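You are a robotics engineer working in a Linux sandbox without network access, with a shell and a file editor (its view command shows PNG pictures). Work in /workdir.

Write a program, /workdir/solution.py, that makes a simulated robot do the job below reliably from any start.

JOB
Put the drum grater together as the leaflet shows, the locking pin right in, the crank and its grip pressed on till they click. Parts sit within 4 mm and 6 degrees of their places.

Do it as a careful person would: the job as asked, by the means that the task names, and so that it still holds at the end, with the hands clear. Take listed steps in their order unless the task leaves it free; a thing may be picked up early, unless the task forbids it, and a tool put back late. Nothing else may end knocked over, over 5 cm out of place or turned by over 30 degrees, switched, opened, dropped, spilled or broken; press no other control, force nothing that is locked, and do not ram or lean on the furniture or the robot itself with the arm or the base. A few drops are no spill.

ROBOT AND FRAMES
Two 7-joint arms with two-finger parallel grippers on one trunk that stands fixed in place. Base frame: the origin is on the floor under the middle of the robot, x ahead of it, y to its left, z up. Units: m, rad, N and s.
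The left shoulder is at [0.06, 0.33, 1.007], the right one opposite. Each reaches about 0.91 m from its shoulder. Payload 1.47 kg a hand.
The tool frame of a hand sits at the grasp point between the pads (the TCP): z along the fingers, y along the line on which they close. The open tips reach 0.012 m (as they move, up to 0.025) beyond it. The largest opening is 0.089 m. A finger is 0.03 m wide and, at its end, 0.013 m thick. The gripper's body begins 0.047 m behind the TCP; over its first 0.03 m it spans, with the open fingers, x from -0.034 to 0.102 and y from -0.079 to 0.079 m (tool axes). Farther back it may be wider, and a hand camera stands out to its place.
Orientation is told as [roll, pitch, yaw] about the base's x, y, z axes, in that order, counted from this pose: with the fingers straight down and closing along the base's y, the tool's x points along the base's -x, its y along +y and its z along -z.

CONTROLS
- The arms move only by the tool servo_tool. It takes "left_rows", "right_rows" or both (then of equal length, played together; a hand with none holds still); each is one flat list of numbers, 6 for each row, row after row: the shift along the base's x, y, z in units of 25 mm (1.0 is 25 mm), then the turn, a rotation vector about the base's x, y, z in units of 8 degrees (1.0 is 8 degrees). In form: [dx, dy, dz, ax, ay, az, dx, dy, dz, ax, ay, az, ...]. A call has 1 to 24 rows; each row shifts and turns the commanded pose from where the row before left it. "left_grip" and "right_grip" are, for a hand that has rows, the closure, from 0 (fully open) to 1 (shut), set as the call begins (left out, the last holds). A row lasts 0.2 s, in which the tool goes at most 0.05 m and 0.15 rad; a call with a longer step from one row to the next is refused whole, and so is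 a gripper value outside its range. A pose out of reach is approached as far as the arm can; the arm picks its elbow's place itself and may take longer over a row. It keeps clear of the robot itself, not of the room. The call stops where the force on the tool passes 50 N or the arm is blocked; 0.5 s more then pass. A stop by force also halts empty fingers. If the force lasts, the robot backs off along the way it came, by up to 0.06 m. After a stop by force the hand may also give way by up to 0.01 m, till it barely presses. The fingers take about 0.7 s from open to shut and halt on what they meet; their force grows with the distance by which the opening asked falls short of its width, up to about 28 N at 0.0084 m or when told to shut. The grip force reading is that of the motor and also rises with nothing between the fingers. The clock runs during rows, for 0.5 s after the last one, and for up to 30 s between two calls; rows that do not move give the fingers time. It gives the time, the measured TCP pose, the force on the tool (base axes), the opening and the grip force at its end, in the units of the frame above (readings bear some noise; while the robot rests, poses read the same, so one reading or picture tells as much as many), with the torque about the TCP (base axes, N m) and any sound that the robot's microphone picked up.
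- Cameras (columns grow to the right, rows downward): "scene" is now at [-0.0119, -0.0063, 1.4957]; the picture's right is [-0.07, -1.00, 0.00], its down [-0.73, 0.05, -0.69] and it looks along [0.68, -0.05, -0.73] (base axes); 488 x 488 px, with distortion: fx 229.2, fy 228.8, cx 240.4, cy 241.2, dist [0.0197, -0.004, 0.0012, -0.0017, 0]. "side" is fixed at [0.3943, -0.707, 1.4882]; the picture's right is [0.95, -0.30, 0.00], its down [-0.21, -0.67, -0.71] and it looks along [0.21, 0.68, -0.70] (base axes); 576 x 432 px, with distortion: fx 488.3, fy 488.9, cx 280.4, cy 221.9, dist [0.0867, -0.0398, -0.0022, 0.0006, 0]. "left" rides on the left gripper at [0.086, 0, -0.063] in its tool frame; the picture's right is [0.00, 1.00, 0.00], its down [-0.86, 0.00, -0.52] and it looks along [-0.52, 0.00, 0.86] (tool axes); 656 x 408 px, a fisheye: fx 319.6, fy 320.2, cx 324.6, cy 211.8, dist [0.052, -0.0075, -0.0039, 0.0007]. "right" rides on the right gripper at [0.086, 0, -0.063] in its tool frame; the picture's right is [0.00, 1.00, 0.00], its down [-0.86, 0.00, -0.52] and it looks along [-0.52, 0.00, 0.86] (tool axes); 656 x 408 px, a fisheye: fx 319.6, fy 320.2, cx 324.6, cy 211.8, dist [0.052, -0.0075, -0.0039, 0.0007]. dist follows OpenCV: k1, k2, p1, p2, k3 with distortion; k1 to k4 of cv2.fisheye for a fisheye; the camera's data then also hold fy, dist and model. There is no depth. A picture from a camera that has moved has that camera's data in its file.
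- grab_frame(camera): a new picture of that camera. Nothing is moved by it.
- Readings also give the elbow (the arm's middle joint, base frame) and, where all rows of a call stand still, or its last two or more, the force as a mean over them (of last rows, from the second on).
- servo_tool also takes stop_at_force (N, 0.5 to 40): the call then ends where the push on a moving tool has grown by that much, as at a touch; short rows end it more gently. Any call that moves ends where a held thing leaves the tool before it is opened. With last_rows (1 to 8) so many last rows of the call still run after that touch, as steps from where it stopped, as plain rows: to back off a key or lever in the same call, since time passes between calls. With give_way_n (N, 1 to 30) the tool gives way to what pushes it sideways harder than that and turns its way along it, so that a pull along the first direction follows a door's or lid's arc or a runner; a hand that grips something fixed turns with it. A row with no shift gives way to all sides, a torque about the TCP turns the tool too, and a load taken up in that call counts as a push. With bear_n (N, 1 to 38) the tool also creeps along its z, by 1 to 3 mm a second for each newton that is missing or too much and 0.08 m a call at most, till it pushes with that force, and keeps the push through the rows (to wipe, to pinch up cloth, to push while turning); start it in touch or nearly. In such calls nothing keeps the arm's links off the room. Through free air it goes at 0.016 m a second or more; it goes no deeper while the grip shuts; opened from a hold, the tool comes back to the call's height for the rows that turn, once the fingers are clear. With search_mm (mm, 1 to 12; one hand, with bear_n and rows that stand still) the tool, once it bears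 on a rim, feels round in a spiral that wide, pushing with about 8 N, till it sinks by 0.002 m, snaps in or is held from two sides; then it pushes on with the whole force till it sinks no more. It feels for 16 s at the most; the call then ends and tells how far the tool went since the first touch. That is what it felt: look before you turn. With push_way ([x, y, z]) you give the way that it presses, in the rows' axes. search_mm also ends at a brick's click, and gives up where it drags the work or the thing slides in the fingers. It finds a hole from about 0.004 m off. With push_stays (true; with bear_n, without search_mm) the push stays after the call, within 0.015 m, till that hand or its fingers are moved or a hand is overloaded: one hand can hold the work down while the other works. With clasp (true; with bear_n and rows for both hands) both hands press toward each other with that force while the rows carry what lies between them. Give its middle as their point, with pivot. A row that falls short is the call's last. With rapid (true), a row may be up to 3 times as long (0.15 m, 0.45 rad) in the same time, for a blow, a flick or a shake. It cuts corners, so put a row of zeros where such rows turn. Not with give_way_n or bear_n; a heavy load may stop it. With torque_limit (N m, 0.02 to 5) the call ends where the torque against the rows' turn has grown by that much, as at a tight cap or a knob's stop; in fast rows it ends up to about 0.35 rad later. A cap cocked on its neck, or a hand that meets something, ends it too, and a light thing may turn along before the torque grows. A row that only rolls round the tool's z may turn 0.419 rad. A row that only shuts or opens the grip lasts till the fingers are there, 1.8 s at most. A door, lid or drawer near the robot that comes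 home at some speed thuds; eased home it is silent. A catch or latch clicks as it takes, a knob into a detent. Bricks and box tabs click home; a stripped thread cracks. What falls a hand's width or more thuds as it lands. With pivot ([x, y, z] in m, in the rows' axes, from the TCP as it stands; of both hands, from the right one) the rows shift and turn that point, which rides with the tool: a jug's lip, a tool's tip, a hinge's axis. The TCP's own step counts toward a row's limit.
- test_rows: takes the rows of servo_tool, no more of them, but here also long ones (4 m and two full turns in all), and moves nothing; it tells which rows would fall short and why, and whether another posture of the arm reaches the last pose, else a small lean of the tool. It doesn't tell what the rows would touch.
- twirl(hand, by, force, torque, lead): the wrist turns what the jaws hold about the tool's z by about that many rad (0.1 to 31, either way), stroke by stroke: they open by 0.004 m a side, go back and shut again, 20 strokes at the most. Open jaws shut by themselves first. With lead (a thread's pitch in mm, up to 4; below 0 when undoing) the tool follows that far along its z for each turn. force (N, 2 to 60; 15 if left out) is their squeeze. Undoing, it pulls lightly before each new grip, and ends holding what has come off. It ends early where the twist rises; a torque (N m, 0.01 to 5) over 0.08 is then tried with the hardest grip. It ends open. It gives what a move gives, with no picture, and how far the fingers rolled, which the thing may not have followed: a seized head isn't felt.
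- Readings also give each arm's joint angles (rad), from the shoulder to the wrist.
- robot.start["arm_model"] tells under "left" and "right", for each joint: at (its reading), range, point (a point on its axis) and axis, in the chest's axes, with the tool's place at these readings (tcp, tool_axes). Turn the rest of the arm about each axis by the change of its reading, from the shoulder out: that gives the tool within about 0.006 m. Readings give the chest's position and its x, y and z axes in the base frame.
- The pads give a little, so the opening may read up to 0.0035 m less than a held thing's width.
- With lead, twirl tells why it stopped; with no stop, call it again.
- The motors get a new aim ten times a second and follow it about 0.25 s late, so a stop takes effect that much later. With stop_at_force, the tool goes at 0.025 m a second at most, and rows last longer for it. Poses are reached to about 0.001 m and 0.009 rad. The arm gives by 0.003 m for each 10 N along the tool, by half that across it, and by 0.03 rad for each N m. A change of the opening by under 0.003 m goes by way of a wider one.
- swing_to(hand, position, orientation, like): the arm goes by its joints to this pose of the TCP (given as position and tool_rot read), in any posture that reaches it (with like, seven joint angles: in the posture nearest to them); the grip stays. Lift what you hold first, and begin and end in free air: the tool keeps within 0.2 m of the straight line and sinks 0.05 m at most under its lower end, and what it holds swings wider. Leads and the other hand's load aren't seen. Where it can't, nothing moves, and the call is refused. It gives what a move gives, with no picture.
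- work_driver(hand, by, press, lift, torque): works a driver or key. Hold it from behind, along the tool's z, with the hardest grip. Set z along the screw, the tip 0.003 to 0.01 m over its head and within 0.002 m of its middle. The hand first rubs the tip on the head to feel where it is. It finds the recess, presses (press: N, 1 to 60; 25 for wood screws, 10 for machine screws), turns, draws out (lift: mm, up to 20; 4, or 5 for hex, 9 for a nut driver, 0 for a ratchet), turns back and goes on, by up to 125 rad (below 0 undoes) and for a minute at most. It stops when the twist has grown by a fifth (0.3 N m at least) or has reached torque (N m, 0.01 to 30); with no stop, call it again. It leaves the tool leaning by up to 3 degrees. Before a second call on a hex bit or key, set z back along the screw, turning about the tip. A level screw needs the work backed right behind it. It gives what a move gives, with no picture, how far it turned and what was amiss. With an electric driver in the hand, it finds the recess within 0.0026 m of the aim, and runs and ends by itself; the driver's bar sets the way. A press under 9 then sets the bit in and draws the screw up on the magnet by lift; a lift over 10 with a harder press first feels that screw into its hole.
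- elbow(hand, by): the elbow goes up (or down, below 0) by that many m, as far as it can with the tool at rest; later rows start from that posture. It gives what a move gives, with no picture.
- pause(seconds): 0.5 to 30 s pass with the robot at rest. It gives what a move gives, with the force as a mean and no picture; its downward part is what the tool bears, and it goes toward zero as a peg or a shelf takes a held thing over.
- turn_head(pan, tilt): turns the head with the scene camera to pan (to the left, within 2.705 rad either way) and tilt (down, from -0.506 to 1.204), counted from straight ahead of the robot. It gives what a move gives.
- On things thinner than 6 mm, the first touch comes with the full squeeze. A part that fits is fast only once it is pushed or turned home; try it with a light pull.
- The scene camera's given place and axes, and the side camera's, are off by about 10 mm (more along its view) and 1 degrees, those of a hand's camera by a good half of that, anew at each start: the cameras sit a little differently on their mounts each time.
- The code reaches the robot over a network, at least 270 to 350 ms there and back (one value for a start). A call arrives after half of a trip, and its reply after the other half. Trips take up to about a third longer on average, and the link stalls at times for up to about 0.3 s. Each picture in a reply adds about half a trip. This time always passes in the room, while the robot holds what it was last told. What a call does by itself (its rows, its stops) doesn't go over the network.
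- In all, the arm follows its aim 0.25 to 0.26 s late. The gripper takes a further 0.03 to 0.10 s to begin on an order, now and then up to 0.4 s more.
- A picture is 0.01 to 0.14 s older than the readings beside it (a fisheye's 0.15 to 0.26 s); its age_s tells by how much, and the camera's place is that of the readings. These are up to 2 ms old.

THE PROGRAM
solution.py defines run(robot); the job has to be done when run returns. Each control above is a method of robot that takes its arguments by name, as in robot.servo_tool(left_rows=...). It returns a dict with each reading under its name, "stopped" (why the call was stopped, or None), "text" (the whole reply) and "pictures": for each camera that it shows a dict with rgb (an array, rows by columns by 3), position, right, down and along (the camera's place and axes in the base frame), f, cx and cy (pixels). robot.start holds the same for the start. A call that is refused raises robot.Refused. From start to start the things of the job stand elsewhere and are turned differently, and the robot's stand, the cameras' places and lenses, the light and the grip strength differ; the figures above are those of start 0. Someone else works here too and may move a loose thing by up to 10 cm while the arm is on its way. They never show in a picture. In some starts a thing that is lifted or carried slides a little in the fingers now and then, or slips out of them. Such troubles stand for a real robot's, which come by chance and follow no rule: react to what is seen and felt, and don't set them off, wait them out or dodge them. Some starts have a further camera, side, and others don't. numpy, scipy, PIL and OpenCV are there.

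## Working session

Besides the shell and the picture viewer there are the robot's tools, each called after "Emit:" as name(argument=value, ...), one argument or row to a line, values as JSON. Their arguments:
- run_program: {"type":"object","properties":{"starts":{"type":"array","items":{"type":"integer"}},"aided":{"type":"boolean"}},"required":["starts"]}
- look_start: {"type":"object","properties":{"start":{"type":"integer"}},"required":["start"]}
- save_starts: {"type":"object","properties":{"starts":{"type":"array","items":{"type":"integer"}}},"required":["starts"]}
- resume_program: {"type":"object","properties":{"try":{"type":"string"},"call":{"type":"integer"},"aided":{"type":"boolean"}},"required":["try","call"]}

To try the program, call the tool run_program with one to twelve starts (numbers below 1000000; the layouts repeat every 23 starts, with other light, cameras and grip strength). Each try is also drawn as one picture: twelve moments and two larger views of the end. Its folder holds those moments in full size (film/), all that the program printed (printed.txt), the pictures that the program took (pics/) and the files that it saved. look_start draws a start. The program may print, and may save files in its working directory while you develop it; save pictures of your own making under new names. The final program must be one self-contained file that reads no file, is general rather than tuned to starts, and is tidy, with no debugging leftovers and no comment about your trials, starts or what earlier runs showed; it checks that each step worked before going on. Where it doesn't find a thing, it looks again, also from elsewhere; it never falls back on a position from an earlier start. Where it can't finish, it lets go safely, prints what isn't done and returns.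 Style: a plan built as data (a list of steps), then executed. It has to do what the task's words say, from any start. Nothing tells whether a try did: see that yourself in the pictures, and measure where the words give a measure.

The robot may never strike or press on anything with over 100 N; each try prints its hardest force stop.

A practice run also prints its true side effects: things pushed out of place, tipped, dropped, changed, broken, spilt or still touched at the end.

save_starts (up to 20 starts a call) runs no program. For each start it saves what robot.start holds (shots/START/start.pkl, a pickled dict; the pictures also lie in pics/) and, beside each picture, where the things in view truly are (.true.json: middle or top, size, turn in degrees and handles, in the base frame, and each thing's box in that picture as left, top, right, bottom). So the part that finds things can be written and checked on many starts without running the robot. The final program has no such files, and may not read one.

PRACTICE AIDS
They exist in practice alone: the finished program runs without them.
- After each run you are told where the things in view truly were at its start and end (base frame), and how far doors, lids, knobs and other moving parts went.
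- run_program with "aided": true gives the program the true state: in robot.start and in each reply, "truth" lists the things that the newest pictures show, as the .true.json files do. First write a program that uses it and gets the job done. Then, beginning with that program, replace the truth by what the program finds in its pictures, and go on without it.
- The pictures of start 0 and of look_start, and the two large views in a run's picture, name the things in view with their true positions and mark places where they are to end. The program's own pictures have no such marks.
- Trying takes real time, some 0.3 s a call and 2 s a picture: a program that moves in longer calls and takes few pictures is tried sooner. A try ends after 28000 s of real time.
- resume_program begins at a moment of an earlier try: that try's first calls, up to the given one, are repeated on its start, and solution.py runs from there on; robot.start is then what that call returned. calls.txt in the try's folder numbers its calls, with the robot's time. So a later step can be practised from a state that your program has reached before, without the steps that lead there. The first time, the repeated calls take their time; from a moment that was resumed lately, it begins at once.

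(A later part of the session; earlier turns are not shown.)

```bash
cd /workdir; ls; wc -l src/*; cat build.sh; cat src/a_*.py src/b_*.py src/c_*.py
```

```text
build.sh
dev
dims.pkl
dims_1.pkl
dims_2.2.pkl
pics
runs
shots
solution.py
src
start0
tab.py
   136 src/a_geometry.py
   131 src/b_shapes.py
   102 src/c_hand.py
   252 src/d_vision.py
   180 src/e_parts.py
   296 src/f_scene.py
   120 src/g_rig.py
   304 src/h_planner.py
   549 src/i_job.py
  2070 total
#!/bin/bash
# build.sh [dev [resume-state]] : concatenates src into solution.py
cd /workdir
cat src/[a-z]_*.py > solution.py
if [ "$1" = dev ]; then cat dev/wrap.py >> solution.py; echo "_RESUME = '$2'" >> solution.py; fi
python -c "import ast;ast.parse(open('solution.py').read())" && wc -l solution.py
"""Puts the drum grater together.

The hand cameras find the parts by matching edge models of them, and are
calibrated on the way. The foot is slid to a spot that both arms reach, and the
parts are then fitted in the leaflet's order, as PLAN lists them.
Poses are 4 x 4 matrices in the base frame; part drawings are in millimetres.
"""
import itertools
from collections import Counter
from contextlib import suppress
from dataclasses import dataclass, field, replace
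from functools import cache, cached_property

import cv2
import numpy as np
from scipy.spatial import cKDTree
from scipy.spatial.transform import Rotation

MM = 1e-3
TABLE = 0.74
TRAY_FLOOR = 4 * MM
HANDS = ("left", "right")
SIDE = {"left": 1, "right": -1}
UP = np.array([0.0, 0.0, 1.0])


class Setback(Exception):
    """A step did not work out; it may be tried again."""


# ---------------------------------------------------------------- geometry

def frame(position=(0, 0, 0), axes=np.eye(3)):
    pose = np.eye(4)
    pose[:3, :3], pose[:3, 3] = axes, position
    return pose


def at(x, y, z):
    """A shift given in millimetres."""
    return frame(np.array([x, y, z]) * MM)


def turn(vector):
    return frame(axes=cv2.Rodrigues(np.asarray(vector, float))[0])


def rx(degrees):
    return turn([np.radians(degrees), 0, 0])


def ry(degrees):
    return turn([0, np.radians(degrees), 0])


def rz(degrees):
    return turn([0, 0, np.radians(degrees)])


def inv(pose):
    return np.linalg.inv(pose)


def apply(pose, points):
    return points @ pose[:3, :3].T + pose[:3, 3]


def shifted(pose, by):
    return frame(by) @ pose


def about(point, motion):
    """The motion, done about a point instead of the origin."""
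    return frame(point) @ motion @ frame(-np.asarray(point))


def rotvec(pose):
    return Rotation.from_matrix(pose[..., :3, :3]).as_rotvec()


def unit(vectors):
    return vectors / (np.linalg.norm(vectors, axis=-1, keepdims=True) + 1e-12)


def dot(a, b):
    return np.sum(a * b, -1)


def length(vector):
    return float(np.linalg.norm(vector))


def wrap(degrees):
    return (degrees + 180) % 360 - 180


def heading(pose):
    return np.degrees(np.arctan2(pose[1, 0], pose[0, 0]))


def angle(a, b):
    """Degrees between two unit vectors."""
    return np.degrees(np.arccos(np.clip(a @ b, -1, 1)))


def apart(a, b):
    """How far two poses differ: metres, degrees."""
    return length((a - b)[:3, 3]), np.degrees(length(rotvec(inv(a) @ b)))


def swing(a, b):
    """The shortest rotation vector that takes unit vector a to b."""
    axis = np.cross(a, b)
    if length(axis) < 1e-9:
        axis = np.cross(a, [0.6, 0.8, 0] if abs(a[2]) > 0.9 else UP)
    return unit(axis) * np.radians(angle(a, b))


def tool(position, azimuth, tilt=0):
    """A hand with its camera towards the azimuth, fingers tilted that way."""
    return frame(position) @ rz(azimuth) @ ry(-tilt) @ rx(180)


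def line(start, end, step=0.04, spin=0.14, long_way=False):
    """Poses from start to end; the twist may go the long way round."""
    lean = swing(start[:3, 2], end[:3, 2])
    rest = (turn(lean) @ start)[:3, :3].T @ end[:3, :3]
    twist = np.arctan2(rest[1, 0], rest[0, 0])
    if long_way:
        twist -= np.copysign(2 * np.pi, twist)
    way = end[:3, 3] - start[:3, 3]
    count = max(1, int(np.ceil(max(length(way) / step, np.hypot(length(lean), twist) / spin))))
    return [frame(start[:3, 3] + way * s, (turn(lean * s) @ start @ turn(UP * twist * s))[:3, :3])
            for s in np.arange(1, count + 1) / count]


# ------------------------------------------------------------------ shapes

def loft(rings, place=np.eye(4), arc=5):
    """Rings stacked along z: (z, radius) or (z, half x, half y, corner radius)."""
    stack = []
    for z, *size in rings:
        a, b, r = size * 3 if len(size) == 1 else size
        steps = np.arange(8) / 8 if len(size) == 1 else np.linspace(0, 1, arc + 1)
        ring = []
        for quarter, (sx, sy) in enumerate(((1, 1), (-1, 1), (-1, -1), (1, -1))):
            t = (quarter + steps) * np.pi / 2
            ring.append(np.c_[sx * (a - r) + r * np.cos(t), sy * (b - r) + r * np.sin(t), z + 0 * t])
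        stack.append(np.vstack(ring))
    return apply(place, np.array(stack) * MM)


def square(rings, place=np.eye(4)):
    return loft([(z, half, half, 0) for z, half in rings], place, arc=0)


def lathe(rings, z=0):
    """A round body along x."""
    return loft(rings, at(0, 0, z) @ ry(90))


def hidden(eye, points, triangles):
    """Which points lie behind one of the triangles, seen from the eye."""
    corners, rays = (triangles - eye).astype(np.float32), (points - eye).astype(np.float32)
    normals = np.cross(corners[:, 1] - corners[:, 0], corners[:, 2] - corners[:, 0])
    depth = np.sum(normals * corners[:, 0], 1)
    corners, normals, depth = corners[depth < 0], normals[depth < 0], depth[depth < 0]
    behind = (rays - MM * unit(rays)).astype(np.float32) @ normals.T < depth
    for a, b in ((0, 1), (1, 2), (2, 0)):
        behind &= rays @ np.cross(corners[:, a], corners[:, b]).T <= 0
    return behind.any(1)


class Shape:
    """A part's surface: edge samples for the cameras, a cloud for clearance."""

    def __init__(self, *lofts, step=2.5 * MM, clear=False):
        edges, triangles = [], []
        for here in lofts:
            beside = np.roll(here, -1, 1)
            normal = unit(np.cross(beside[1:] - here[:-1], here[1:] - beside[:-1]))
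            edges.append(np.stack([here[1:-1], beside[1:-1], normal[:-1], normal[1:]], 2))
            edges.append(np.stack([here[:-1], here[1:], np.roll(normal, 1, 1), normal], 2))
            triangles.append(np.stack([here[:-1], beside[:-1], beside[1:]], 2))
            triangles.append(np.stack([here[:-1], beside[1:], here[1:]], 2))
        edges = np.vstack([e.reshape(-1, 4, 3) for e in edges])
        size = np.linalg.norm(edges[:, 1] - edges[:, 0], axis=1)
        count = np.where(size > 0.2 * MM, np.ceil(size / step), 0).astype(int)
        i = np.repeat(np.arange(len(edges)), count)
        along = (np.arange(len(i)) - (np.cumsum(count) - count)[i] + 0.5) / count[i]
        self.points = edges[i, 0] + (edges[i, 1] - edges[i, 0]) * along[:, None]
        self.tangents = unit(edges[i, 1] - edges[i, 0])
        self.faces = edges[i, 2:]
        self.weights = size[i] / count[i] / step
        self.sharp = np.sum(self.faces[:, 0] * self.faces[:, 1], 1) < 0.87
        self.lofts, self.clear = lofts, clear

        triangles = np.vstack([t.reshape(-1, 3, 3) for t in triangles])
        area = np.linalg.norm(np.cross(*(triangles[:, 1:] - triangles[:, :1]).swapaxes(0, 1)), axis=1)
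        self.triangles = triangles[area > 0.3 * MM ** 2]
        dice = np.random.default_rng(0)
        spots = np.einsum("nk,nkd->nd", dice.dirichlet([1, 1, 1], 6000),
                          triangles[dice.choice(len(area), 6000, p=area / area.sum())])
        spots = np.vstack([self.points[self.sharp], spots])
        self.cloud = spots[np.unique(np.round(spots / (2 * step)), axis=0, return_index=True)[1]]
        self.box = np.array([self.points.min(0), self.points.max(0)])
        self.middle = self.box.mean(0)
        self.radius = np.linalg.norm(self.points - self.middle, axis=1).max()

    def outline(self, eye):
        """Indices of the edge samples that show from the eye (in the part's frame)."""
        facing = np.einsum("nkd,nd->nk", self.faces, eye - self.points) > 0
        i = np.flatnonzero((facing[:, 0] != facing[:, 1]) | (self.sharp & (facing[:, 0] | self.clear)))
        if self.clear:
            return i
        return i[~hidden(eye, self.points[i] + 0.3 * MM * unit(self.faces[i].sum(1)), self.triangles)]


def cross_holes(half, z, radius):
    return [loft([(half + 0.05, radius + 0.1), (half + 0.05, radius), (half - 3, radius)],
                 at(0, 0, z) @ rx(side)) for side in (-90, 90)]


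SHAPES = {
    "tray": Shape(
        loft([(0, 128.5, 168.5, 17.5), (12, 130, 170, 19), (12, 126.7, 166.7, 15.7), (4, 125.5, 165.5, 14.5),
              (4, 0, 0, 0)]),
        step=5 * MM),
    "leaflet": Shape(
        loft([(0, 0, 0, 0), (0, 1, 210, 0), (325, 1, 210, 0), (325, 0, 0, 0)], ry(35), arc=0),
        step=7 * MM),
    "foot": Shape(
        loft([(0, 100, 65.5, 24), (12, 100, 65.5, 24), (16, 97, 62.5, 21), (16, 0, 0, 0)]),
        square([(16.1, 26.4), (16.1, 26.3), (44, 23), (44, 18), (40.6, 15.6), (16, 15.6)], at(24, 0, 0)),
        loft([(16, 31, 57, 17.5), (22, 31, 57, 17.5), (22, 27.6, 53.5, 14), (16, 27.6, 53.5, 14)], at(-58, 0, 0)),
        step=3.5 * MM),
    "tub": Shape(
        loft([(0, 0, 0, 0), (0, 26.4, 52.6, 13), (50, 28.3, 54.5, 14), (50, 26.2, 52.4, 12), (2, 24.4, 50.6, 11)]),
        clear=True),
    "column": Shape(
        loft([(0, 0, 0, 0), (0, 15, 15, 1.3), (94, 15, 15, 1.3), (96, 13.3, 13.3, 1), (96, 0, 0, 0)], arc=3),
        *cross_holes(15, 79.5, 4.6)),
    "housing": Shape(
        square([(0, 0), (0, 20.5), (46, 20.5)]),
        lathe([(38, 24.4), (-41, 24.4), (-44, 26.9), (-44, 29.7), (41.2, 29.7), (44, 26.9), (44, 6.7), (38, 6.7)], 66.5),
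        square([(82, 21.8), (120, 21.8), (120, 19.1), (82, 19.1)]),
        *cross_holes(20.5, 15.7, 4.2)),
    "pin": Shape(
        lathe([(-41, 0), (-41, 6.7), (-39.8, 7.8), (-5.5, 7.8), (-5.5, 4), (36.5, 4), (41, 1), (41, 0)])),
    "drum": Shape(
        lathe([(34, 22), (-67.5, 22), (-67.5, 23.4), (34.5, 23.4), (37.7, 21.5), (37.7, 5.5), (65, 5.5),
               (67.5, 3.2), (67.5, 0)])),
    "crank": Shape(
        lathe([(-18, 6), (-22.8, 7.5), (-22.8, 11.7), (1, 11.7), (1, 0)], 31),
        lathe([(-10.5, 0), (-10.5, 11.7), (1, 11.7), (1, 3.7), (22, 3.7), (23, 2.7), (23, 0)], -31),
        loft([(-31, 5.4, 7, 0), (31, 5.4, 7, 0)], at(-4.8, 0, 0), arc=0)),
    "grip": Shape(
        lathe([(-15, 4.2), (-19, 5.7), (-19, 11.7), (16.5, 11.7), (19, 9.5), (19, 0)])),
    "hopper": Shape(
        loft([(0, 23, 23, 1), (0, 26.7, 26.5, 2), (14, 26.7, 26.5, 2), (34, 46.2, 29.2, 3), (34, 43, 26, 2),
              (14.3, 18.7, 18.7, 2), (12, 18.7, 18.7, 2)], arc=2)),
    "pusher": Shape(
        loft([(0, 0, 0, 0), (0, 17.2, 17.2, 3.5), (56, 17.2, 17.2, 3.5), (56, 0, 0, 0)], arc=2),
        loft([(56, 11.5), (77.5, 11.5), (82, 9), (82, 0)])),
}


# ------------------------------------------------------------ hand and arm

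OPEN = 0.089
GIVE = 3.5 * MM
CAMERA = at(86, 0, -63)
SHOULDER = {hand: np.array([0.06, 0.33 * SIDE[hand], 1.007]) for hand in HANDS}
ARM_SPAN = 0.641
FINGER = ((0, 14, 15, 13), (14, 22, 15, 17), (22, 32, 15, 22), (32, 44, 17, 28), (44, 75, 17, 35))
PALM = np.array([[(-34, -79, -80), (34, 79, -47)], [(34, -35, -95), (102, 35, -47)],
                 [(-45, -62, -290), (45, 62, -80)]]) * MM
FOREARM = np.array([[(-55, -55, -55), (250, 55, 55)]]) * MM


def tip_depth(opening):
    """How far the fingertips reach beyond the grasp point."""
    return np.sqrt(0.055 ** 2 - (opening / 2 - 0.009) ** 2) - 0.0314


def finger_boxes(opening):
    """Both fingers as (low corner, high corner) boxes in the tool frame."""
    tip, pad = tip_depth(opening) / MM, opening / 2 / MM
    boxes = np.array([[(-half_width, pad, tip - end), (half_width, pad + thickness, tip - start)]
                      for start, end, half_width, thickness in FINGER]) * MM
    return np.concatenate([boxes, np.sort(boxes * [1, -1, 1], axis=1)])


def corners(box):
    return np.array(list(itertools.product(*box.T)))


def wrist(hand, poses):
    """Where the wrist joint lies, and about how the last joint stands (degrees)."""
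    camera, fingers = poses[..., :3, 0], poses[..., :3, 2]
    flange = poses[..., :3, 3] - 0.247 * fingers
    outward = flange - SHOULDER[hand]
    outward = unit(outward - dot(outward, fingers)[..., None] * fingers)
    twist = np.degrees(np.arctan2(dot(np.cross(camera, outward), fingers), dot(camera, outward)))
    return flange - 0.076 * outward, twist * SIDE[hand]


def tilt_cost(rise):
    """How awkward it is to tilt a hand, given how much its fingers point up."""
    tilt = np.degrees(np.arccos(np.clip(-rise, -1, 1)))
    return np.where(tilt < 62, (tilt / 35) ** 2, np.inf)


def strain(hand, poses):
    """How awkward tool poses are for an arm; infinite where it can't take them."""
    joint, twist = wrist(hand, poses)
    span = np.linalg.norm(joint - SHOULDER[hand], axis=-1)
    across = np.maximum(-SIDE[hand] * poses[..., 1, 3], -SIDE[hand] * joint[..., 1])
    cost = ((np.maximum(span - 0.58, 0) / 0.05) ** 2 + (np.maximum(np.abs(twist) - 150, 0) / 25) ** 2
            + tilt_cost(poses[..., 2, 2]) + (np.maximum(across - 0.08, 0) / 0.1) ** 2 + span)
    possible = ((span < ARM_SPAN) & (span > 0.25) & (joint[..., 0] > 0.22) & (across < 0.2)
                & ((np.abs(twist) < 168) | (span < 0.6)))
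    return np.where(possible, cost, np.inf)


def pulled_in(hand, poses):
    """The poses, drawn towards the shoulder where they are out of reach."""
    poses = np.array(poses)
    for _ in range(4):
        arm = wrist(hand, poses)[0] - SHOULDER[hand]
        excess = np.maximum(np.linalg.norm(arm, axis=-1, keepdims=True) - ARM_SPAN, 0)
        poses[..., :2, 3] -= unit(arm[..., :2]) * excess * 1.1
    return poses


def arm_sweep(hand, poses, opening):
    """The room that hand and forearm take at these poses, as (frames, boxes) pairs."""
    poses = np.array(poses)
    joint = wrist(hand, poses)[0]
    back = unit(SHOULDER[hand] - joint)
    side = unit(np.cross(UP, back))
    forearm = poses.copy()
    forearm[:, :3] = np.stack([back, side, np.cross(back, side), joint], 2)
    return [(poses, np.concatenate([finger_boxes(opening), PALM])), (forearm, FOREARM)]


def part_sweep(shape, poses):
    return [(np.array(poses), shape.box[None])]


def gap(sweep, cloud, most=0.03):
    """The least distance between a sweep and a cloud, up to most; below 0 if they overlap."""
    for frames, boxes in sweep:
        local = (cloud - frames[:, None, :3, 3]) @ frames[:, :3, :3]
        local = local[np.all((local > boxes[:, 0].min(0) - most) & (local < boxes[:, 1].max(0) + most), 2)]
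        for low, high in boxes if len(local) else ():
            outside = np.maximum(low - local, local - high)
            distance = np.linalg.norm(np.maximum(outside, 0), axis=1) + np.minimum(outside.max(1), 0)
            most = min(most, distance.min())
    return most


def lowest(sweep):
    """The height of a sweep's lowest corner."""
    return min((frames[:, None, 2, 3] + np.minimum(frames[:, None, 2, :3] * boxes[:, 0],
                                                   frames[:, None, 2, :3] * boxes[:, 1]).sum(2)).min()
               for frames, boxes in sweep)
```

```bash
cd /workdir; cat src/d_*.py src/e_*.py
```

```text
# ------------------------------------------------------------------ vision

COLOURS = {"grey": (0.04, -0.08), "wood": (0.28, -0.42), "red": (1.0, -0.12), "teal": (-0.67, -0.09),
           "orange": (0.65, -0.83), "yellow": (0.24, -1.25)}

FAINT = 2.5


class View:
    """One picture of a hand camera. mounts holds each camera's correction."""

    def __init__(self, picture, hand, tool_pose, opening, mounts):
        self.hand, self.mounts, self.tool = hand, mounts, tool_pose
        self.focal = np.array([picture["f"], picture["fy"]])
        self.centre = np.array([picture["cx"], picture["cy"]])
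        self.dist = np.array(picture["dist"][:4])
        axes = np.array([picture["right"], picture["down"], picture["along"]]).T
        self.told = frame(picture["position"], Rotation.from_matrix(axes).as_matrix())
        self.opening = opening
        rgb = np.asarray(picture["rgb"], np.float32)
        self.rgb = cv2.GaussianBlur(rgb, (0, 0), 0.7)
        self.tone = cv2.GaussianBlur(np.sqrt(rgb + 20) * 22, (0, 0), 0.7)
        chroma = np.log(self.rgb[..., ::2] + 8) - np.log(self.rgb[..., 1:2] + 8)
        nearest = np.argmin([np.sum((chroma - c) ** 2, 2) for c in COLOURS.values()], 0)
        self.painted = {name: (nearest == k).astype(np.uint8) for k, name in enumerate(COLOURS)}
        self.remask()

    @property
    def camera(self):
        return self.told @ self.mounts[self.hand]

    @property
    def eye(self):
        return self.camera[:3, 3]

    def pixel(self, points):
        ray = apply(inv(self.camera), points)
        off = np.hypot(ray[..., 0], ray[..., 1]) + 1e-12
        theta = np.minimum(np.arctan2(off, ray[..., 2]), 1.5)
        bent = theta * np.polyval(np.r_[self.dist[::-1], 1], theta ** 2)
        return ray[..., :2] * (bent / off)[..., None] * self.focal + self.centre

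    def remask(self):
        """Marks the pixels that show the room, not the fingers or the lens's rim."""
        rows, columns = np.indices(self.rgb.shape[:2])
        free = np.hypot(columns - self.centre[0], rows - self.centre[1]) < 350
        free[:3] = free[-3:] = free[:, :3] = free[:, -3:] = False
        self.free = free.astype(np.uint8)
        for box in finger_boxes(self.opening):
            hull = cv2.convexHull(self.pixel(apply(self.tool, corners(box))).astype(np.int32))
            cv2.fillConvexPoly(self.free, hull, 0)
            cv2.polylines(self.free, [hull], True, 0, 9)

    def shows(self, pixels):
        return sample(self.free, pixels, cv2.INTER_NEAREST) > 0

    def steps(self, pixels, normals, reach):
        """Offsets and heights of the strongest steps in tone along each normal."""
        offsets = np.arange(-reach - 1, reach + 1.01, 0.5)
        scan = pixels[:, None] + offsets[:, None] * normals[:, None]
        beside = normals[:, None, ::-1] * [1.5, -1.5]
        tone = sum(sample(self.tone, scan + side * beside, cv2.INTER_CUBIC) for side in (-1, 0, 1)) / 3
        slope = tone[:, 2:] - tone[:, :-2]
        grey = slope.mean(2)
        slope = np.sqrt(grey ** 2 + 2 * np.sum((slope - grey[..., None]) ** 2, 2))
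        before, here, after = slope[:, :-2], slope[:, 1:-1], slope[:, 2:]
        height = np.where((here > before) & (here >= after), here, 0)
        place = offsets[2:-2] + 0.25 * (before - after) / np.minimum(before - 2 * here + after, -1e-6)
        best = np.argsort(-height, 1)[:, :6]
        height = np.take_along_axis(height, best, 1)
        return np.where(height > 0, np.take_along_axis(place, best, 1), 0), height


def sample(image, pixels, how=cv2.INTER_LINEAR):
    grid = pixels.astype(np.float32)
    if grid.ndim == 2:
        return cv2.remap(image, grid[None], None, how)[0] if len(grid) else np.zeros((0,) + image.shape[2:])
    return cv2.remap(image, grid, None, how)


class Atlas:
    """What several views show of level edges, by place, height and direction."""
    WAYS = 8
    LAYER = TRAY_FLOOR

    def __init__(self, views, low, high, cell):
        self.low, self.cell = np.array(low), cell
        self.size = np.ceil((np.array(high) - low) / cell).astype(int)
        self.views, self.layers, self.sheets = views, {}, []
        for view in views:
            grain = (view.eye[2] - TABLE) / 330
            across = np.arange(-480, 480) * grain
            ground = np.stack(np.broadcast_arrays(view.eye[0] + across[:, None], view.eye[1] + across, TABLE), 2)
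            pixels = view.pixel(ground)
            tone = sample(view.tone, pixels)
            dx, dy = cv2.Sobel(tone, -1, 0, 1) / 8, cv2.Sobel(tone, -1, 1, 0) / 8
            xx, yy, xy = (dx * dx).mean(2), (dy * dy).mean(2), (dx * dy).mean(2)
            power = np.hypot(xx - yy, 2 * xy)
            edge = power / (power + 2.5 ** 2)
            way = np.arctan2(2 * xy, xx - yy)
            slant = np.hypot(across[:, None], across) / (330 * grain)
            trust = (cv2.erode(sample(view.free, pixels), np.ones((5, 5))) / (1 + slant ** 4)).astype(np.float32)
            spread = np.ones((int(2.2 * cell / grain) | 1,) * 2, np.uint8)
            maps = [cv2.dilate(edge * np.maximum(np.cos(way - 2 * np.pi * k / self.WAYS), 0).astype(np.float32) ** 2,
                               spread) for k in range(self.WAYS)]
            clutter = cv2.blur(sum(maps) / self.WAYS, (15, 15))
            maps = [np.maximum(m - clutter, 0) * trust for m in maps] + [trust]
            self.sheets.append((view, grain, [(m * 255).astype(np.uint8) for m in maps]))

    def flatten(self, view, grain, image, z):
        """A view's top-down image, resampled on the atlas's grid at height z."""
        scale = (view.eye[2] - TABLE) / max(view.eye[2] - z, 0.01) / grain
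        start = (self.low - view.eye[:2]) * scale + 480
        warp = np.array([[scale * self.cell, 0, start[1]], [0, scale * self.cell, start[0]]])
        return cv2.warpAffine(image, warp, tuple(self.size[::-1]), flags=cv2.INTER_LINEAR | cv2.WARP_INVERSE_MAP)

    def layer(self, level):
        if level not in self.layers:
            total = np.zeros((self.WAYS + 1, *self.size), np.float32)
            for view, grain, maps in self.sheets:
                for k, image in enumerate(maps):
                    total[k] += self.flatten(view, grain, image, TABLE + level * self.LAYER)
            self.layers[level] = (total[:-1] * 255 / (total[-1] + 100)).astype(np.uint8)
        return self.layers[level]

    def painted(self, colour, z):
        """The share of the views that show this colour, by place at height z."""
        votes = seen = 0
        for view in self.views:
            pixels = view.pixel(np.dstack([self.places(), np.full(self.size, z)]))
            free = sample(view.free, pixels, cv2.INTER_NEAREST)
            votes, seen = votes + free * sample(view.painted[colour], pixels), seen + free
        return votes / np.maximum(seen, 1)

    def places(self):
        return self.low + np.stack(np.indices(self.size), 2) * self.cell

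    def match(self, shape, rest, span, floors, allowed, count):
        """The best (score, pose) pairs for a shape that rests as given, turned by up to span; floors: in layers."""
        i = shape.outline(apply(inv(rest), UP * 3))
        tangents = shape.tangents[i] @ rest[:3, :3].T
        weights = shape.weights[i] * (np.abs(tangents[:, 2]) < 0.5)
        points = apply(rest, shape.points[i])
        if shape.clear:
            weights *= np.where(points[:, 2] > points[:, 2].max() / 2, 1, 0.2)
        chosen = np.searchsorted(np.cumsum(weights), (np.arange(71) + 0.5) / 71 * weights.sum())
        points, tangents = points[chosen], tangents[chosen]
        levels = np.round(points[:, 2] / self.LAYER).astype(int)
        pad = int(np.hypot(points[:, 0], points[:, 1]).max() / self.cell) + 2
        stack = {level: np.pad(sum(self.layer(level + floor) * (floors == floor) for floor in np.unique(floors)),
                               ((0, 0), (pad, pad), (pad, pad))) for level in set(levels)}
        best, best_yaw = np.zeros(self.size, np.uint16), np.zeros(self.size)
        for yaw in np.linspace(0, span, int(np.radians(span) * max(pad, 14) / 1.6) + 1, endpoint=False):
            cells = np.round(apply(rz(yaw), points)[:, :2] / self.cell).astype(int) + pad
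            ways = np.degrees(np.arctan2(tangents[:, 1], tangents[:, 0])) + yaw + 90
            ways = np.round(ways / 180 * self.WAYS).astype(int) % self.WAYS
            total = np.zeros(self.size, np.uint16)
            for level, way, (x, y) in zip(levels, ways, cells):
                total += stack[level][way, x:x + self.size[0], y:y + self.size[1]]
            best_yaw[total > best] = yaw
            np.maximum(best, total, out=best)
        score, found = best / (255 * len(points)) * allowed, []
        for _ in range(count):
            x, y = np.unravel_index(score.argmax(), score.shape)
            place = np.r_[self.low + np.array([x, y]) * self.cell, TABLE + self.LAYER * floors[x, y]]
            found.append((score[x, y], frame(place) @ rz(best_yaw[x, y]) @ rest))
            near = max(5, pad // 2)
            score[max(x - near, 0):x + near, max(y - near, 0):y + near] = 0
        return found


@dataclass
class Guess:
    """A shape's pose being fitted. slack: its freedom (mm, degrees) along axes."""
    shape: Shape
    pose: np.ndarray
    views: list
    slack: tuple = (20, 20, 0.01, 0.01, 0.01, 20)
    axes: np.ndarray = field(default_factory=lambda: np.eye(3))
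    covers: np.ndarray = field(default_factory=lambda: np.zeros((0, 3, 3)))
    pivot: np.ndarray = None
    score: float = 0
    seen: float = 0

    @property
    def evidence(self):
        return (self.score - 0.3) * self.seen

    @property
    def centre(self):
        return apply(self.pose, self.shape.middle if self.pivot is None else self.pivot)

    def visible(self, view):
        i = self.shape.outline(apply(inv(self.pose), view.eye))
        i = i[view.shows(view.pixel(apply(self.pose, self.shape.points[i])))]
        return i[~hidden(view.eye, apply(self.pose, self.shape.points[i]), self.covers)]


def fit(guesses, blurs=(3, 2, 1.3, 0.9), mounts=None):
    """Pulls the shapes' edges onto the pictures' edges, and with mounts the cameras too."""
    units = np.r_[[MM] * 3, [np.radians(1)] * 3]
    count = 6 * len(guesses)
    slack = np.r_[np.ravel([g.slack for g in guesses]), [6, 6, 8, 0.7, 0.7, 0.7] * 2 if mounts else []]
    moved = np.zeros(len(slack))
    if mounts:
        moved[count:] = np.ravel([np.r_[mounts[h][:3, 3], rotvec(mounts[h])] / units for h in HANDS])
    shown = {}
    for turn_number, blur in enumerate(blurs):
        rows = []
        for n, guess in enumerate(guesses):
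            for view in guess.views:
                if turn_number % 3 == 0:
                    shown[n, view] = guess.visible(view)
                i = shown[n, view]
                if len(i) < 5:
                    continue
                points = apply(guess.pose, guess.shape.points[i])
                pixels = view.pixel(points)
                flow = (view.pixel(points + 1e-5 * np.eye(3)[:, None]) - pixels) / 1e-5
                along = np.einsum("dnk,nd->nk", flow, guess.shape.tangents[i] @ guess.pose[:3, :3].T)
                normals = unit(along)[:, ::-1] * [1, -1]
                pull = np.einsum("dnk,nk->nd", flow, normals)
                slopes = np.zeros((len(i), len(slack)))
                slopes[:, 6 * n:6 * n + 6] = np.c_[pull @ guess.axes,
                                                   np.cross(points - guess.centre, pull) @ guess.axes] * units
                if mounts:
                    k, axes = count + 6 * HANDS.index(view.hand), view.camera[:3, :3]
                    slopes[:, k:k + 6] = -np.c_[pull @ axes, np.cross(points - view.eye, pull) @ axes] * units
                weights = guess.shape.weights[i] * np.minimum(np.linalg.norm(along, axis=1) / 1200, 1)
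                rows.append((slopes, *view.steps(pixels, normals, np.ceil(2.5 * blur) + 1), weights,
                             np.full(len(i), n)))
        if not rows:
            return
        slopes, offsets, heights, weights, owner = (np.concatenate(column) for column in zip(*rows))
        clearness = heights ** 2 / (heights ** 2 + FAINT ** 2)
        change = np.zeros(len(slack))
        for _ in range(8):
            belief = clearness * np.exp(-0.5 * ((offsets - (slopes @ change)[:, None]) / blur) ** 2)
            share = belief / (belief.sum(1, keepdims=True) + 0.15) * weights[:, None] / 10
            change = np.linalg.solve(slopes.T @ (slopes * share.sum(1)[:, None]) + np.diag(slack ** -2.0),
                                     slopes.T @ (share * offsets).sum(1) - moved / slack ** 2)
        moved += change
        for n, guess in enumerate(guesses):
            step = change[6 * n:6 * n + 6] * units
            guess.pose = shifted(about(guess.centre, turn(guess.axes @ step[3:])) @ guess.pose, guess.axes @ step[:3])
            guess.seen = weights[owner == n].sum()
            guess.score = (weights * belief.max(1))[owner == n].sum() / (guess.seen + 5)
        for k, hand in enumerate(HANDS if mounts else ()):
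            step = change[count + 6 * k:count + 6 * k + 6] * units
            mounts[hand] = mounts[hand] @ frame(step[:3]) @ turn(step[3:])


# ------------------------------------------------------------------- parts

@dataclass
class Grasp:
    """The tool's pose in the part's frame. A rough grasp will do to shift the part, not to fit it."""
    pose: np.ndarray
    width: float
    opening: float
    cost: float = 0
    rough: bool = False

    def fits(self, opening):
        """Whether fingers that shut to this opening have the part between them."""
        return -GIVE < opening - self.width < (11 if self.rough else 1.2) * MM


def pinches(spots, azimuths, width, bites, tilts=range(-180, 180, 15), rolls=(0, -12, 12, -24, 24),
            place=np.eye(4), cost=0, rough=False):
    """Grasps with the pads on a spot and the tips a bite beyond it; first listed is best."""
    found = []
    for spot, azimuth, bite, tilt, roll in itertools.product(spots, azimuths, bites, tilts, rolls):
        pads = place @ tool(np.array(spot) * MM, azimuth, tilt) @ rx(roll)
        price = (cost + 0.03 * length(np.subtract(spot, spots[0])) + 0.12 * (bites[0] - bite)
                 + (3 + abs(roll) / 6 if roll else 0))
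        found.append(Grasp(pads @ at(0, 0, bite - tip_depth(width * MM) / MM), width * MM,
                           min(OPEN, (width + 14 + 0.3 * abs(roll)) * MM), price, rough or roll != 0))
    return found


def rough_pinches(axis, width, bites, *spots):
    """Grasps from all round that close along one of the part's axes, to take it up after a fall."""
    across = {"x": rz(90), "y": np.eye(4), "z": rx(90)}[axis]
    return [grasp for spot in spots for grasp in pinches(
        [(0, 0, 0)], (0, 180), width, bites, rolls=(0,), place=at(*spot) @ across, cost=2, rough=True)]


def crank_pinches(side):
    """Grasps on the crank's arm as it lies on one side; to fit it, the hand keeps away from the hub."""
    spot, place, found = [(-4.8, 8.5 * side, 0)], rx(-90 * side), []
    for way in (1, -1):
        azimuth, cost = [-90 * side * way], 1 - way
        found += pinches(spot, azimuth, 12, (6,), (0,), place=place, cost=cost)
        found += pinches(spot, azimuth, 12, (5,), (15 * way,), place=place, cost=cost)
        found += pinches(spot, azimuth, 12, (4, 0), (-30, -15, 15, 30), place=place, cost=2, rough=True)
    return found


@dataclass
class Part:
    """How a part can lie, look and be held.

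    rests, falls: (turn, yaw span) of the ways it lies as laid out, and may lie after a fall;
    stages: turns in which to let go of a fallen part that one move can't stand up;
    twins: turns that leave it the same; doubles: turns that leave it nearly so;
    cores: inner points that show its colour; holes: (frame, radius) of its dark spots;
    hinge: the point that it swings about once it is fitted.
    """
    name: str
    rests: list
    grasps: list
    twins: list = field(default_factory=lambda: [np.eye(4)])
    doubles: list = ()
    falls: list = ()
    stages: list = ()
    colour: str = None
    cores: tuple = ()
    holes: tuple = ()
    hinge: np.ndarray = None

    def __post_init__(self):
        self.shape = SHAPES[self.name]
        self.rests, self.falls = ([(self.resting(turned), span) for turned, span in ways]
                                  for ways in (self.rests, self.falls))

    def bottom(self, pose):
        return apply(pose, self.shape.points)[:, 2].min()

    def resting(self, turned):
        """The part turned so, with its middle over the origin and its lowest point at height 0."""
        turned = frame(axes=turned[:3, :3])
        x, y, _ = apply(turned, self.shape.middle)
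        return shifted(turned, [-x, -y, -self.bottom(turned)])

    @cached_property
    def tools(self):
        return np.array([grasp.pose for grasp in self.grasps])

    @cached_property
    def rough(self):
        return np.array([grasp.rough for grasp in self.grasps])

    @cached_property
    def costs(self):
        return np.array([grasp.cost for grasp in self.grasps])


UPRIGHT = np.eye(4)
HALF_TURNS = [rz(0), rz(180)]
SQUARE = (0, 90, 180, 270)
SPINS = [rx(degrees) for degrees in range(0, 360, 10)]
HUB = np.array([0, 0, 31]) * MM
KEYS = [Grasp(tool(np.array([24, 0, 45.6]) * MM, way), 0, 0) for way in SQUARE]

PARTS = {part.name: part for part in [
    Part("foot", [(UPRIGHT, 360)],
         pinches([(24, 0, 33)], SQUARE, 48, (10, 4), range(-45, 46, 15), (0,), rough=True)),
    Part("tub", [(UPRIGHT, 180)],
         pinches([(0, 0, 42), (0, 20, 42), (0, -20, 42)], (90, 270), 56, (12, 6))
         + rough_pinches("y", 2, (7, 2), (0, 53, 42), (0, -53, 42))
         + rough_pinches("x", 55, (8,), *itertools.product([0], (38, -38), (38, 12)))
         + rough_pinches("z", 50, (8,), *itertools.product((16, -16), (40, -40), [25])),
         HALF_TURNS, falls=[(ry(92), 360), (rx(180), 180), (rx(92), 360)], stages=[ry(30), ry(-30), rx(92), rx(-92)]),
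    Part("column", [(UPRIGHT, 90)],
         pinches([(0, 0, 81)], SQUARE, 30, (13, 4, 0))
         + [grasp for axis in "xy" for grasp in rough_pinches(axis, 30, (8, 2), (0, 0, 48), (0, 0, 15))],
         HALF_TURNS, [rz(90), at(0, 0, 96) @ rx(180), at(0, 0, 96) @ rx(180) @ rz(90)], [(ry(90), 180)],
         holes=[(rz(way) @ at(0, -15, 79.5) @ rx(90), 4.5) for way in (0, 180)]),
    Part("housing", [(UPRIGHT, 360)],
         pinches([(0, 0, 111), (0, 0, 115)], SQUARE, 43.6, (10, 5))
         + rough_pinches("x", 41, (8,), (0, 0, 16))
         + rough_pinches("y", 59.4, (10,), (26, 0, 66.5), (-26, 0, 66.5)),
         doubles=[rz(180), at(0, 0, 133) @ rx(180), at(0, 0, 133) @ ry(180)],
         falls=[(rx(84), 360), (rx(96), 360), (ry(90), 360)],
         colour="teal", cores=[(30, 0, 66), (-25, 0, 80), (0, 0, 100), (0, 0, 25)]),
    Part("pin", [(UPRIGHT, 360)],
         pinches([(-26, 0, 0)], (180,), 15.6, (1.5,), (-18,), (0,))
         + pinches([(-23, 0, 0)], (0, 180), 15.6, (1.5,), (0, 18), (0,), cost=1),
         SPINS, [at(-46, 0, 0) @ rz(180)], colour="red", cores=[(-35, 0, 0), (-23, 0, 0), (-11, 0, 0)]),
    Part("drum", [(UPRIGHT, 360)],
         pinches([(-63, 0, 0)], (180,), 46.6, (13.5,), (0, -15), (0,))
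         + pinches([(-15, 0, 0)], (0, 180), 46.6, (10,), range(-45, 46, 15), cost=1)
         + rough_pinches("y", 46.6, (8,), (15, 0, 0)),
         SPINS, [at(-30, 0, 0) @ rz(180)], [(ry(-90), 0)]),
    Part("crank", [(rx(90), 360), (rx(-90), 360)],
         crank_pinches(1) + crank_pinches(-1)
         + rough_pinches("z", 23.4, (0, -3), (-20, 0, 31)) + rough_pinches("z", 7.4, (0, -2), (17, 0, -31)),
         [about(HUB, spin) for spin in SPINS], falls=[(ry(-79), 360), (ry(107), 360)], hinge=HUB,
         colour="grey", cores=[(-5, 0, 0), (-8, 0, 31), (-5, 0, -31)]),
    Part("grip", [(UPRIGHT, 180)],
         pinches([(5.2, 0, 0)], (0,), 23.2, (2.3,), (-15,), (0,))
         + pinches([(0, 0, 0)], (0, 180), 23.2, (2,), (0, 15), (0,), cost=1)
         + rough_pinches("y", 23.2, (0, -2), (10, 0, 0), (-10, 0, 0)),
         SPINS, [rz(180)], [(ry(-90), 0)],
         colour="yellow", cores=[(0, 0, 0), (10, 0, 0), (-8, 0, 3)], holes=[(at(-19, 0, 0) @ ry(-90), 4.7)]),
    Part("hopper", [(UPRIGHT, 180)],
         pinches([(0, 0, 28), (15, 0, 28), (-15, 0, 28)], (0, 180), 58, (10, 5))
         + rough_pinches("y", 53.5, (6,), (12, 0, 6), (-12, 0, 6))
         + rough_pinches("x", 53.4, (8,), *itertools.product([0], (15, -15), (0, -5))),
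         HALF_TURNS, falls=[(rx(180), 180), (rx(94.6), 360)], stages=[ry(75), ry(-75), rx(30), rx(-30)]),
    Part("pusher", [(UPRIGHT, 90)],
         pinches([(0, 0, 71)], range(0, 360, 30), 23, (10, 5)), [rz(way) for way in SQUARE], falls=[(ry(90), 360)],
         colour="orange", cores=[(0, 0, 15), (0, 0, 40), (0, 0, 68)]),
]}


def tinted(part, pose, views):
    """The share of the part's core points that show its colour."""
    votes = []
    for view in views if part.colour else ():
        pixels = view.pixel(apply(pose, np.array(part.cores) * MM))
        votes.extend(sample(view.painted[part.colour], pixels[view.shows(pixels)]))
    return np.mean(votes) if votes else 1


def hollowness(part, pose, views):
    """The evidence that dark spots lie where the part's holes should."""
    ring = np.array([rz(way)[:3, 0] for way in range(0, 360, 45)])
    total = 0
    for (place, radius), view in itertools.product(part.holes, views):
        hole = pose @ place
        sight = view.eye - hole[:3, 3]
        facing = unit(sight) @ hole[:3, 2]
        pixels = view.pixel(apply(hole, np.vstack([0.3 * ring, 1.9 * ring]) * radius * MM))
        if facing > 0.25 and view.shows(pixels).all():
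            light = sample(view.rgb, pixels).sum(1)
            contrast = 1 - np.sort(light[:8])[:3].mean() / np.sort(light[8:])[2]
            total += (np.clip(contrast / 0.25, 0, 1) - 0.5) * facing * 12 / length(sight)
    return total
```

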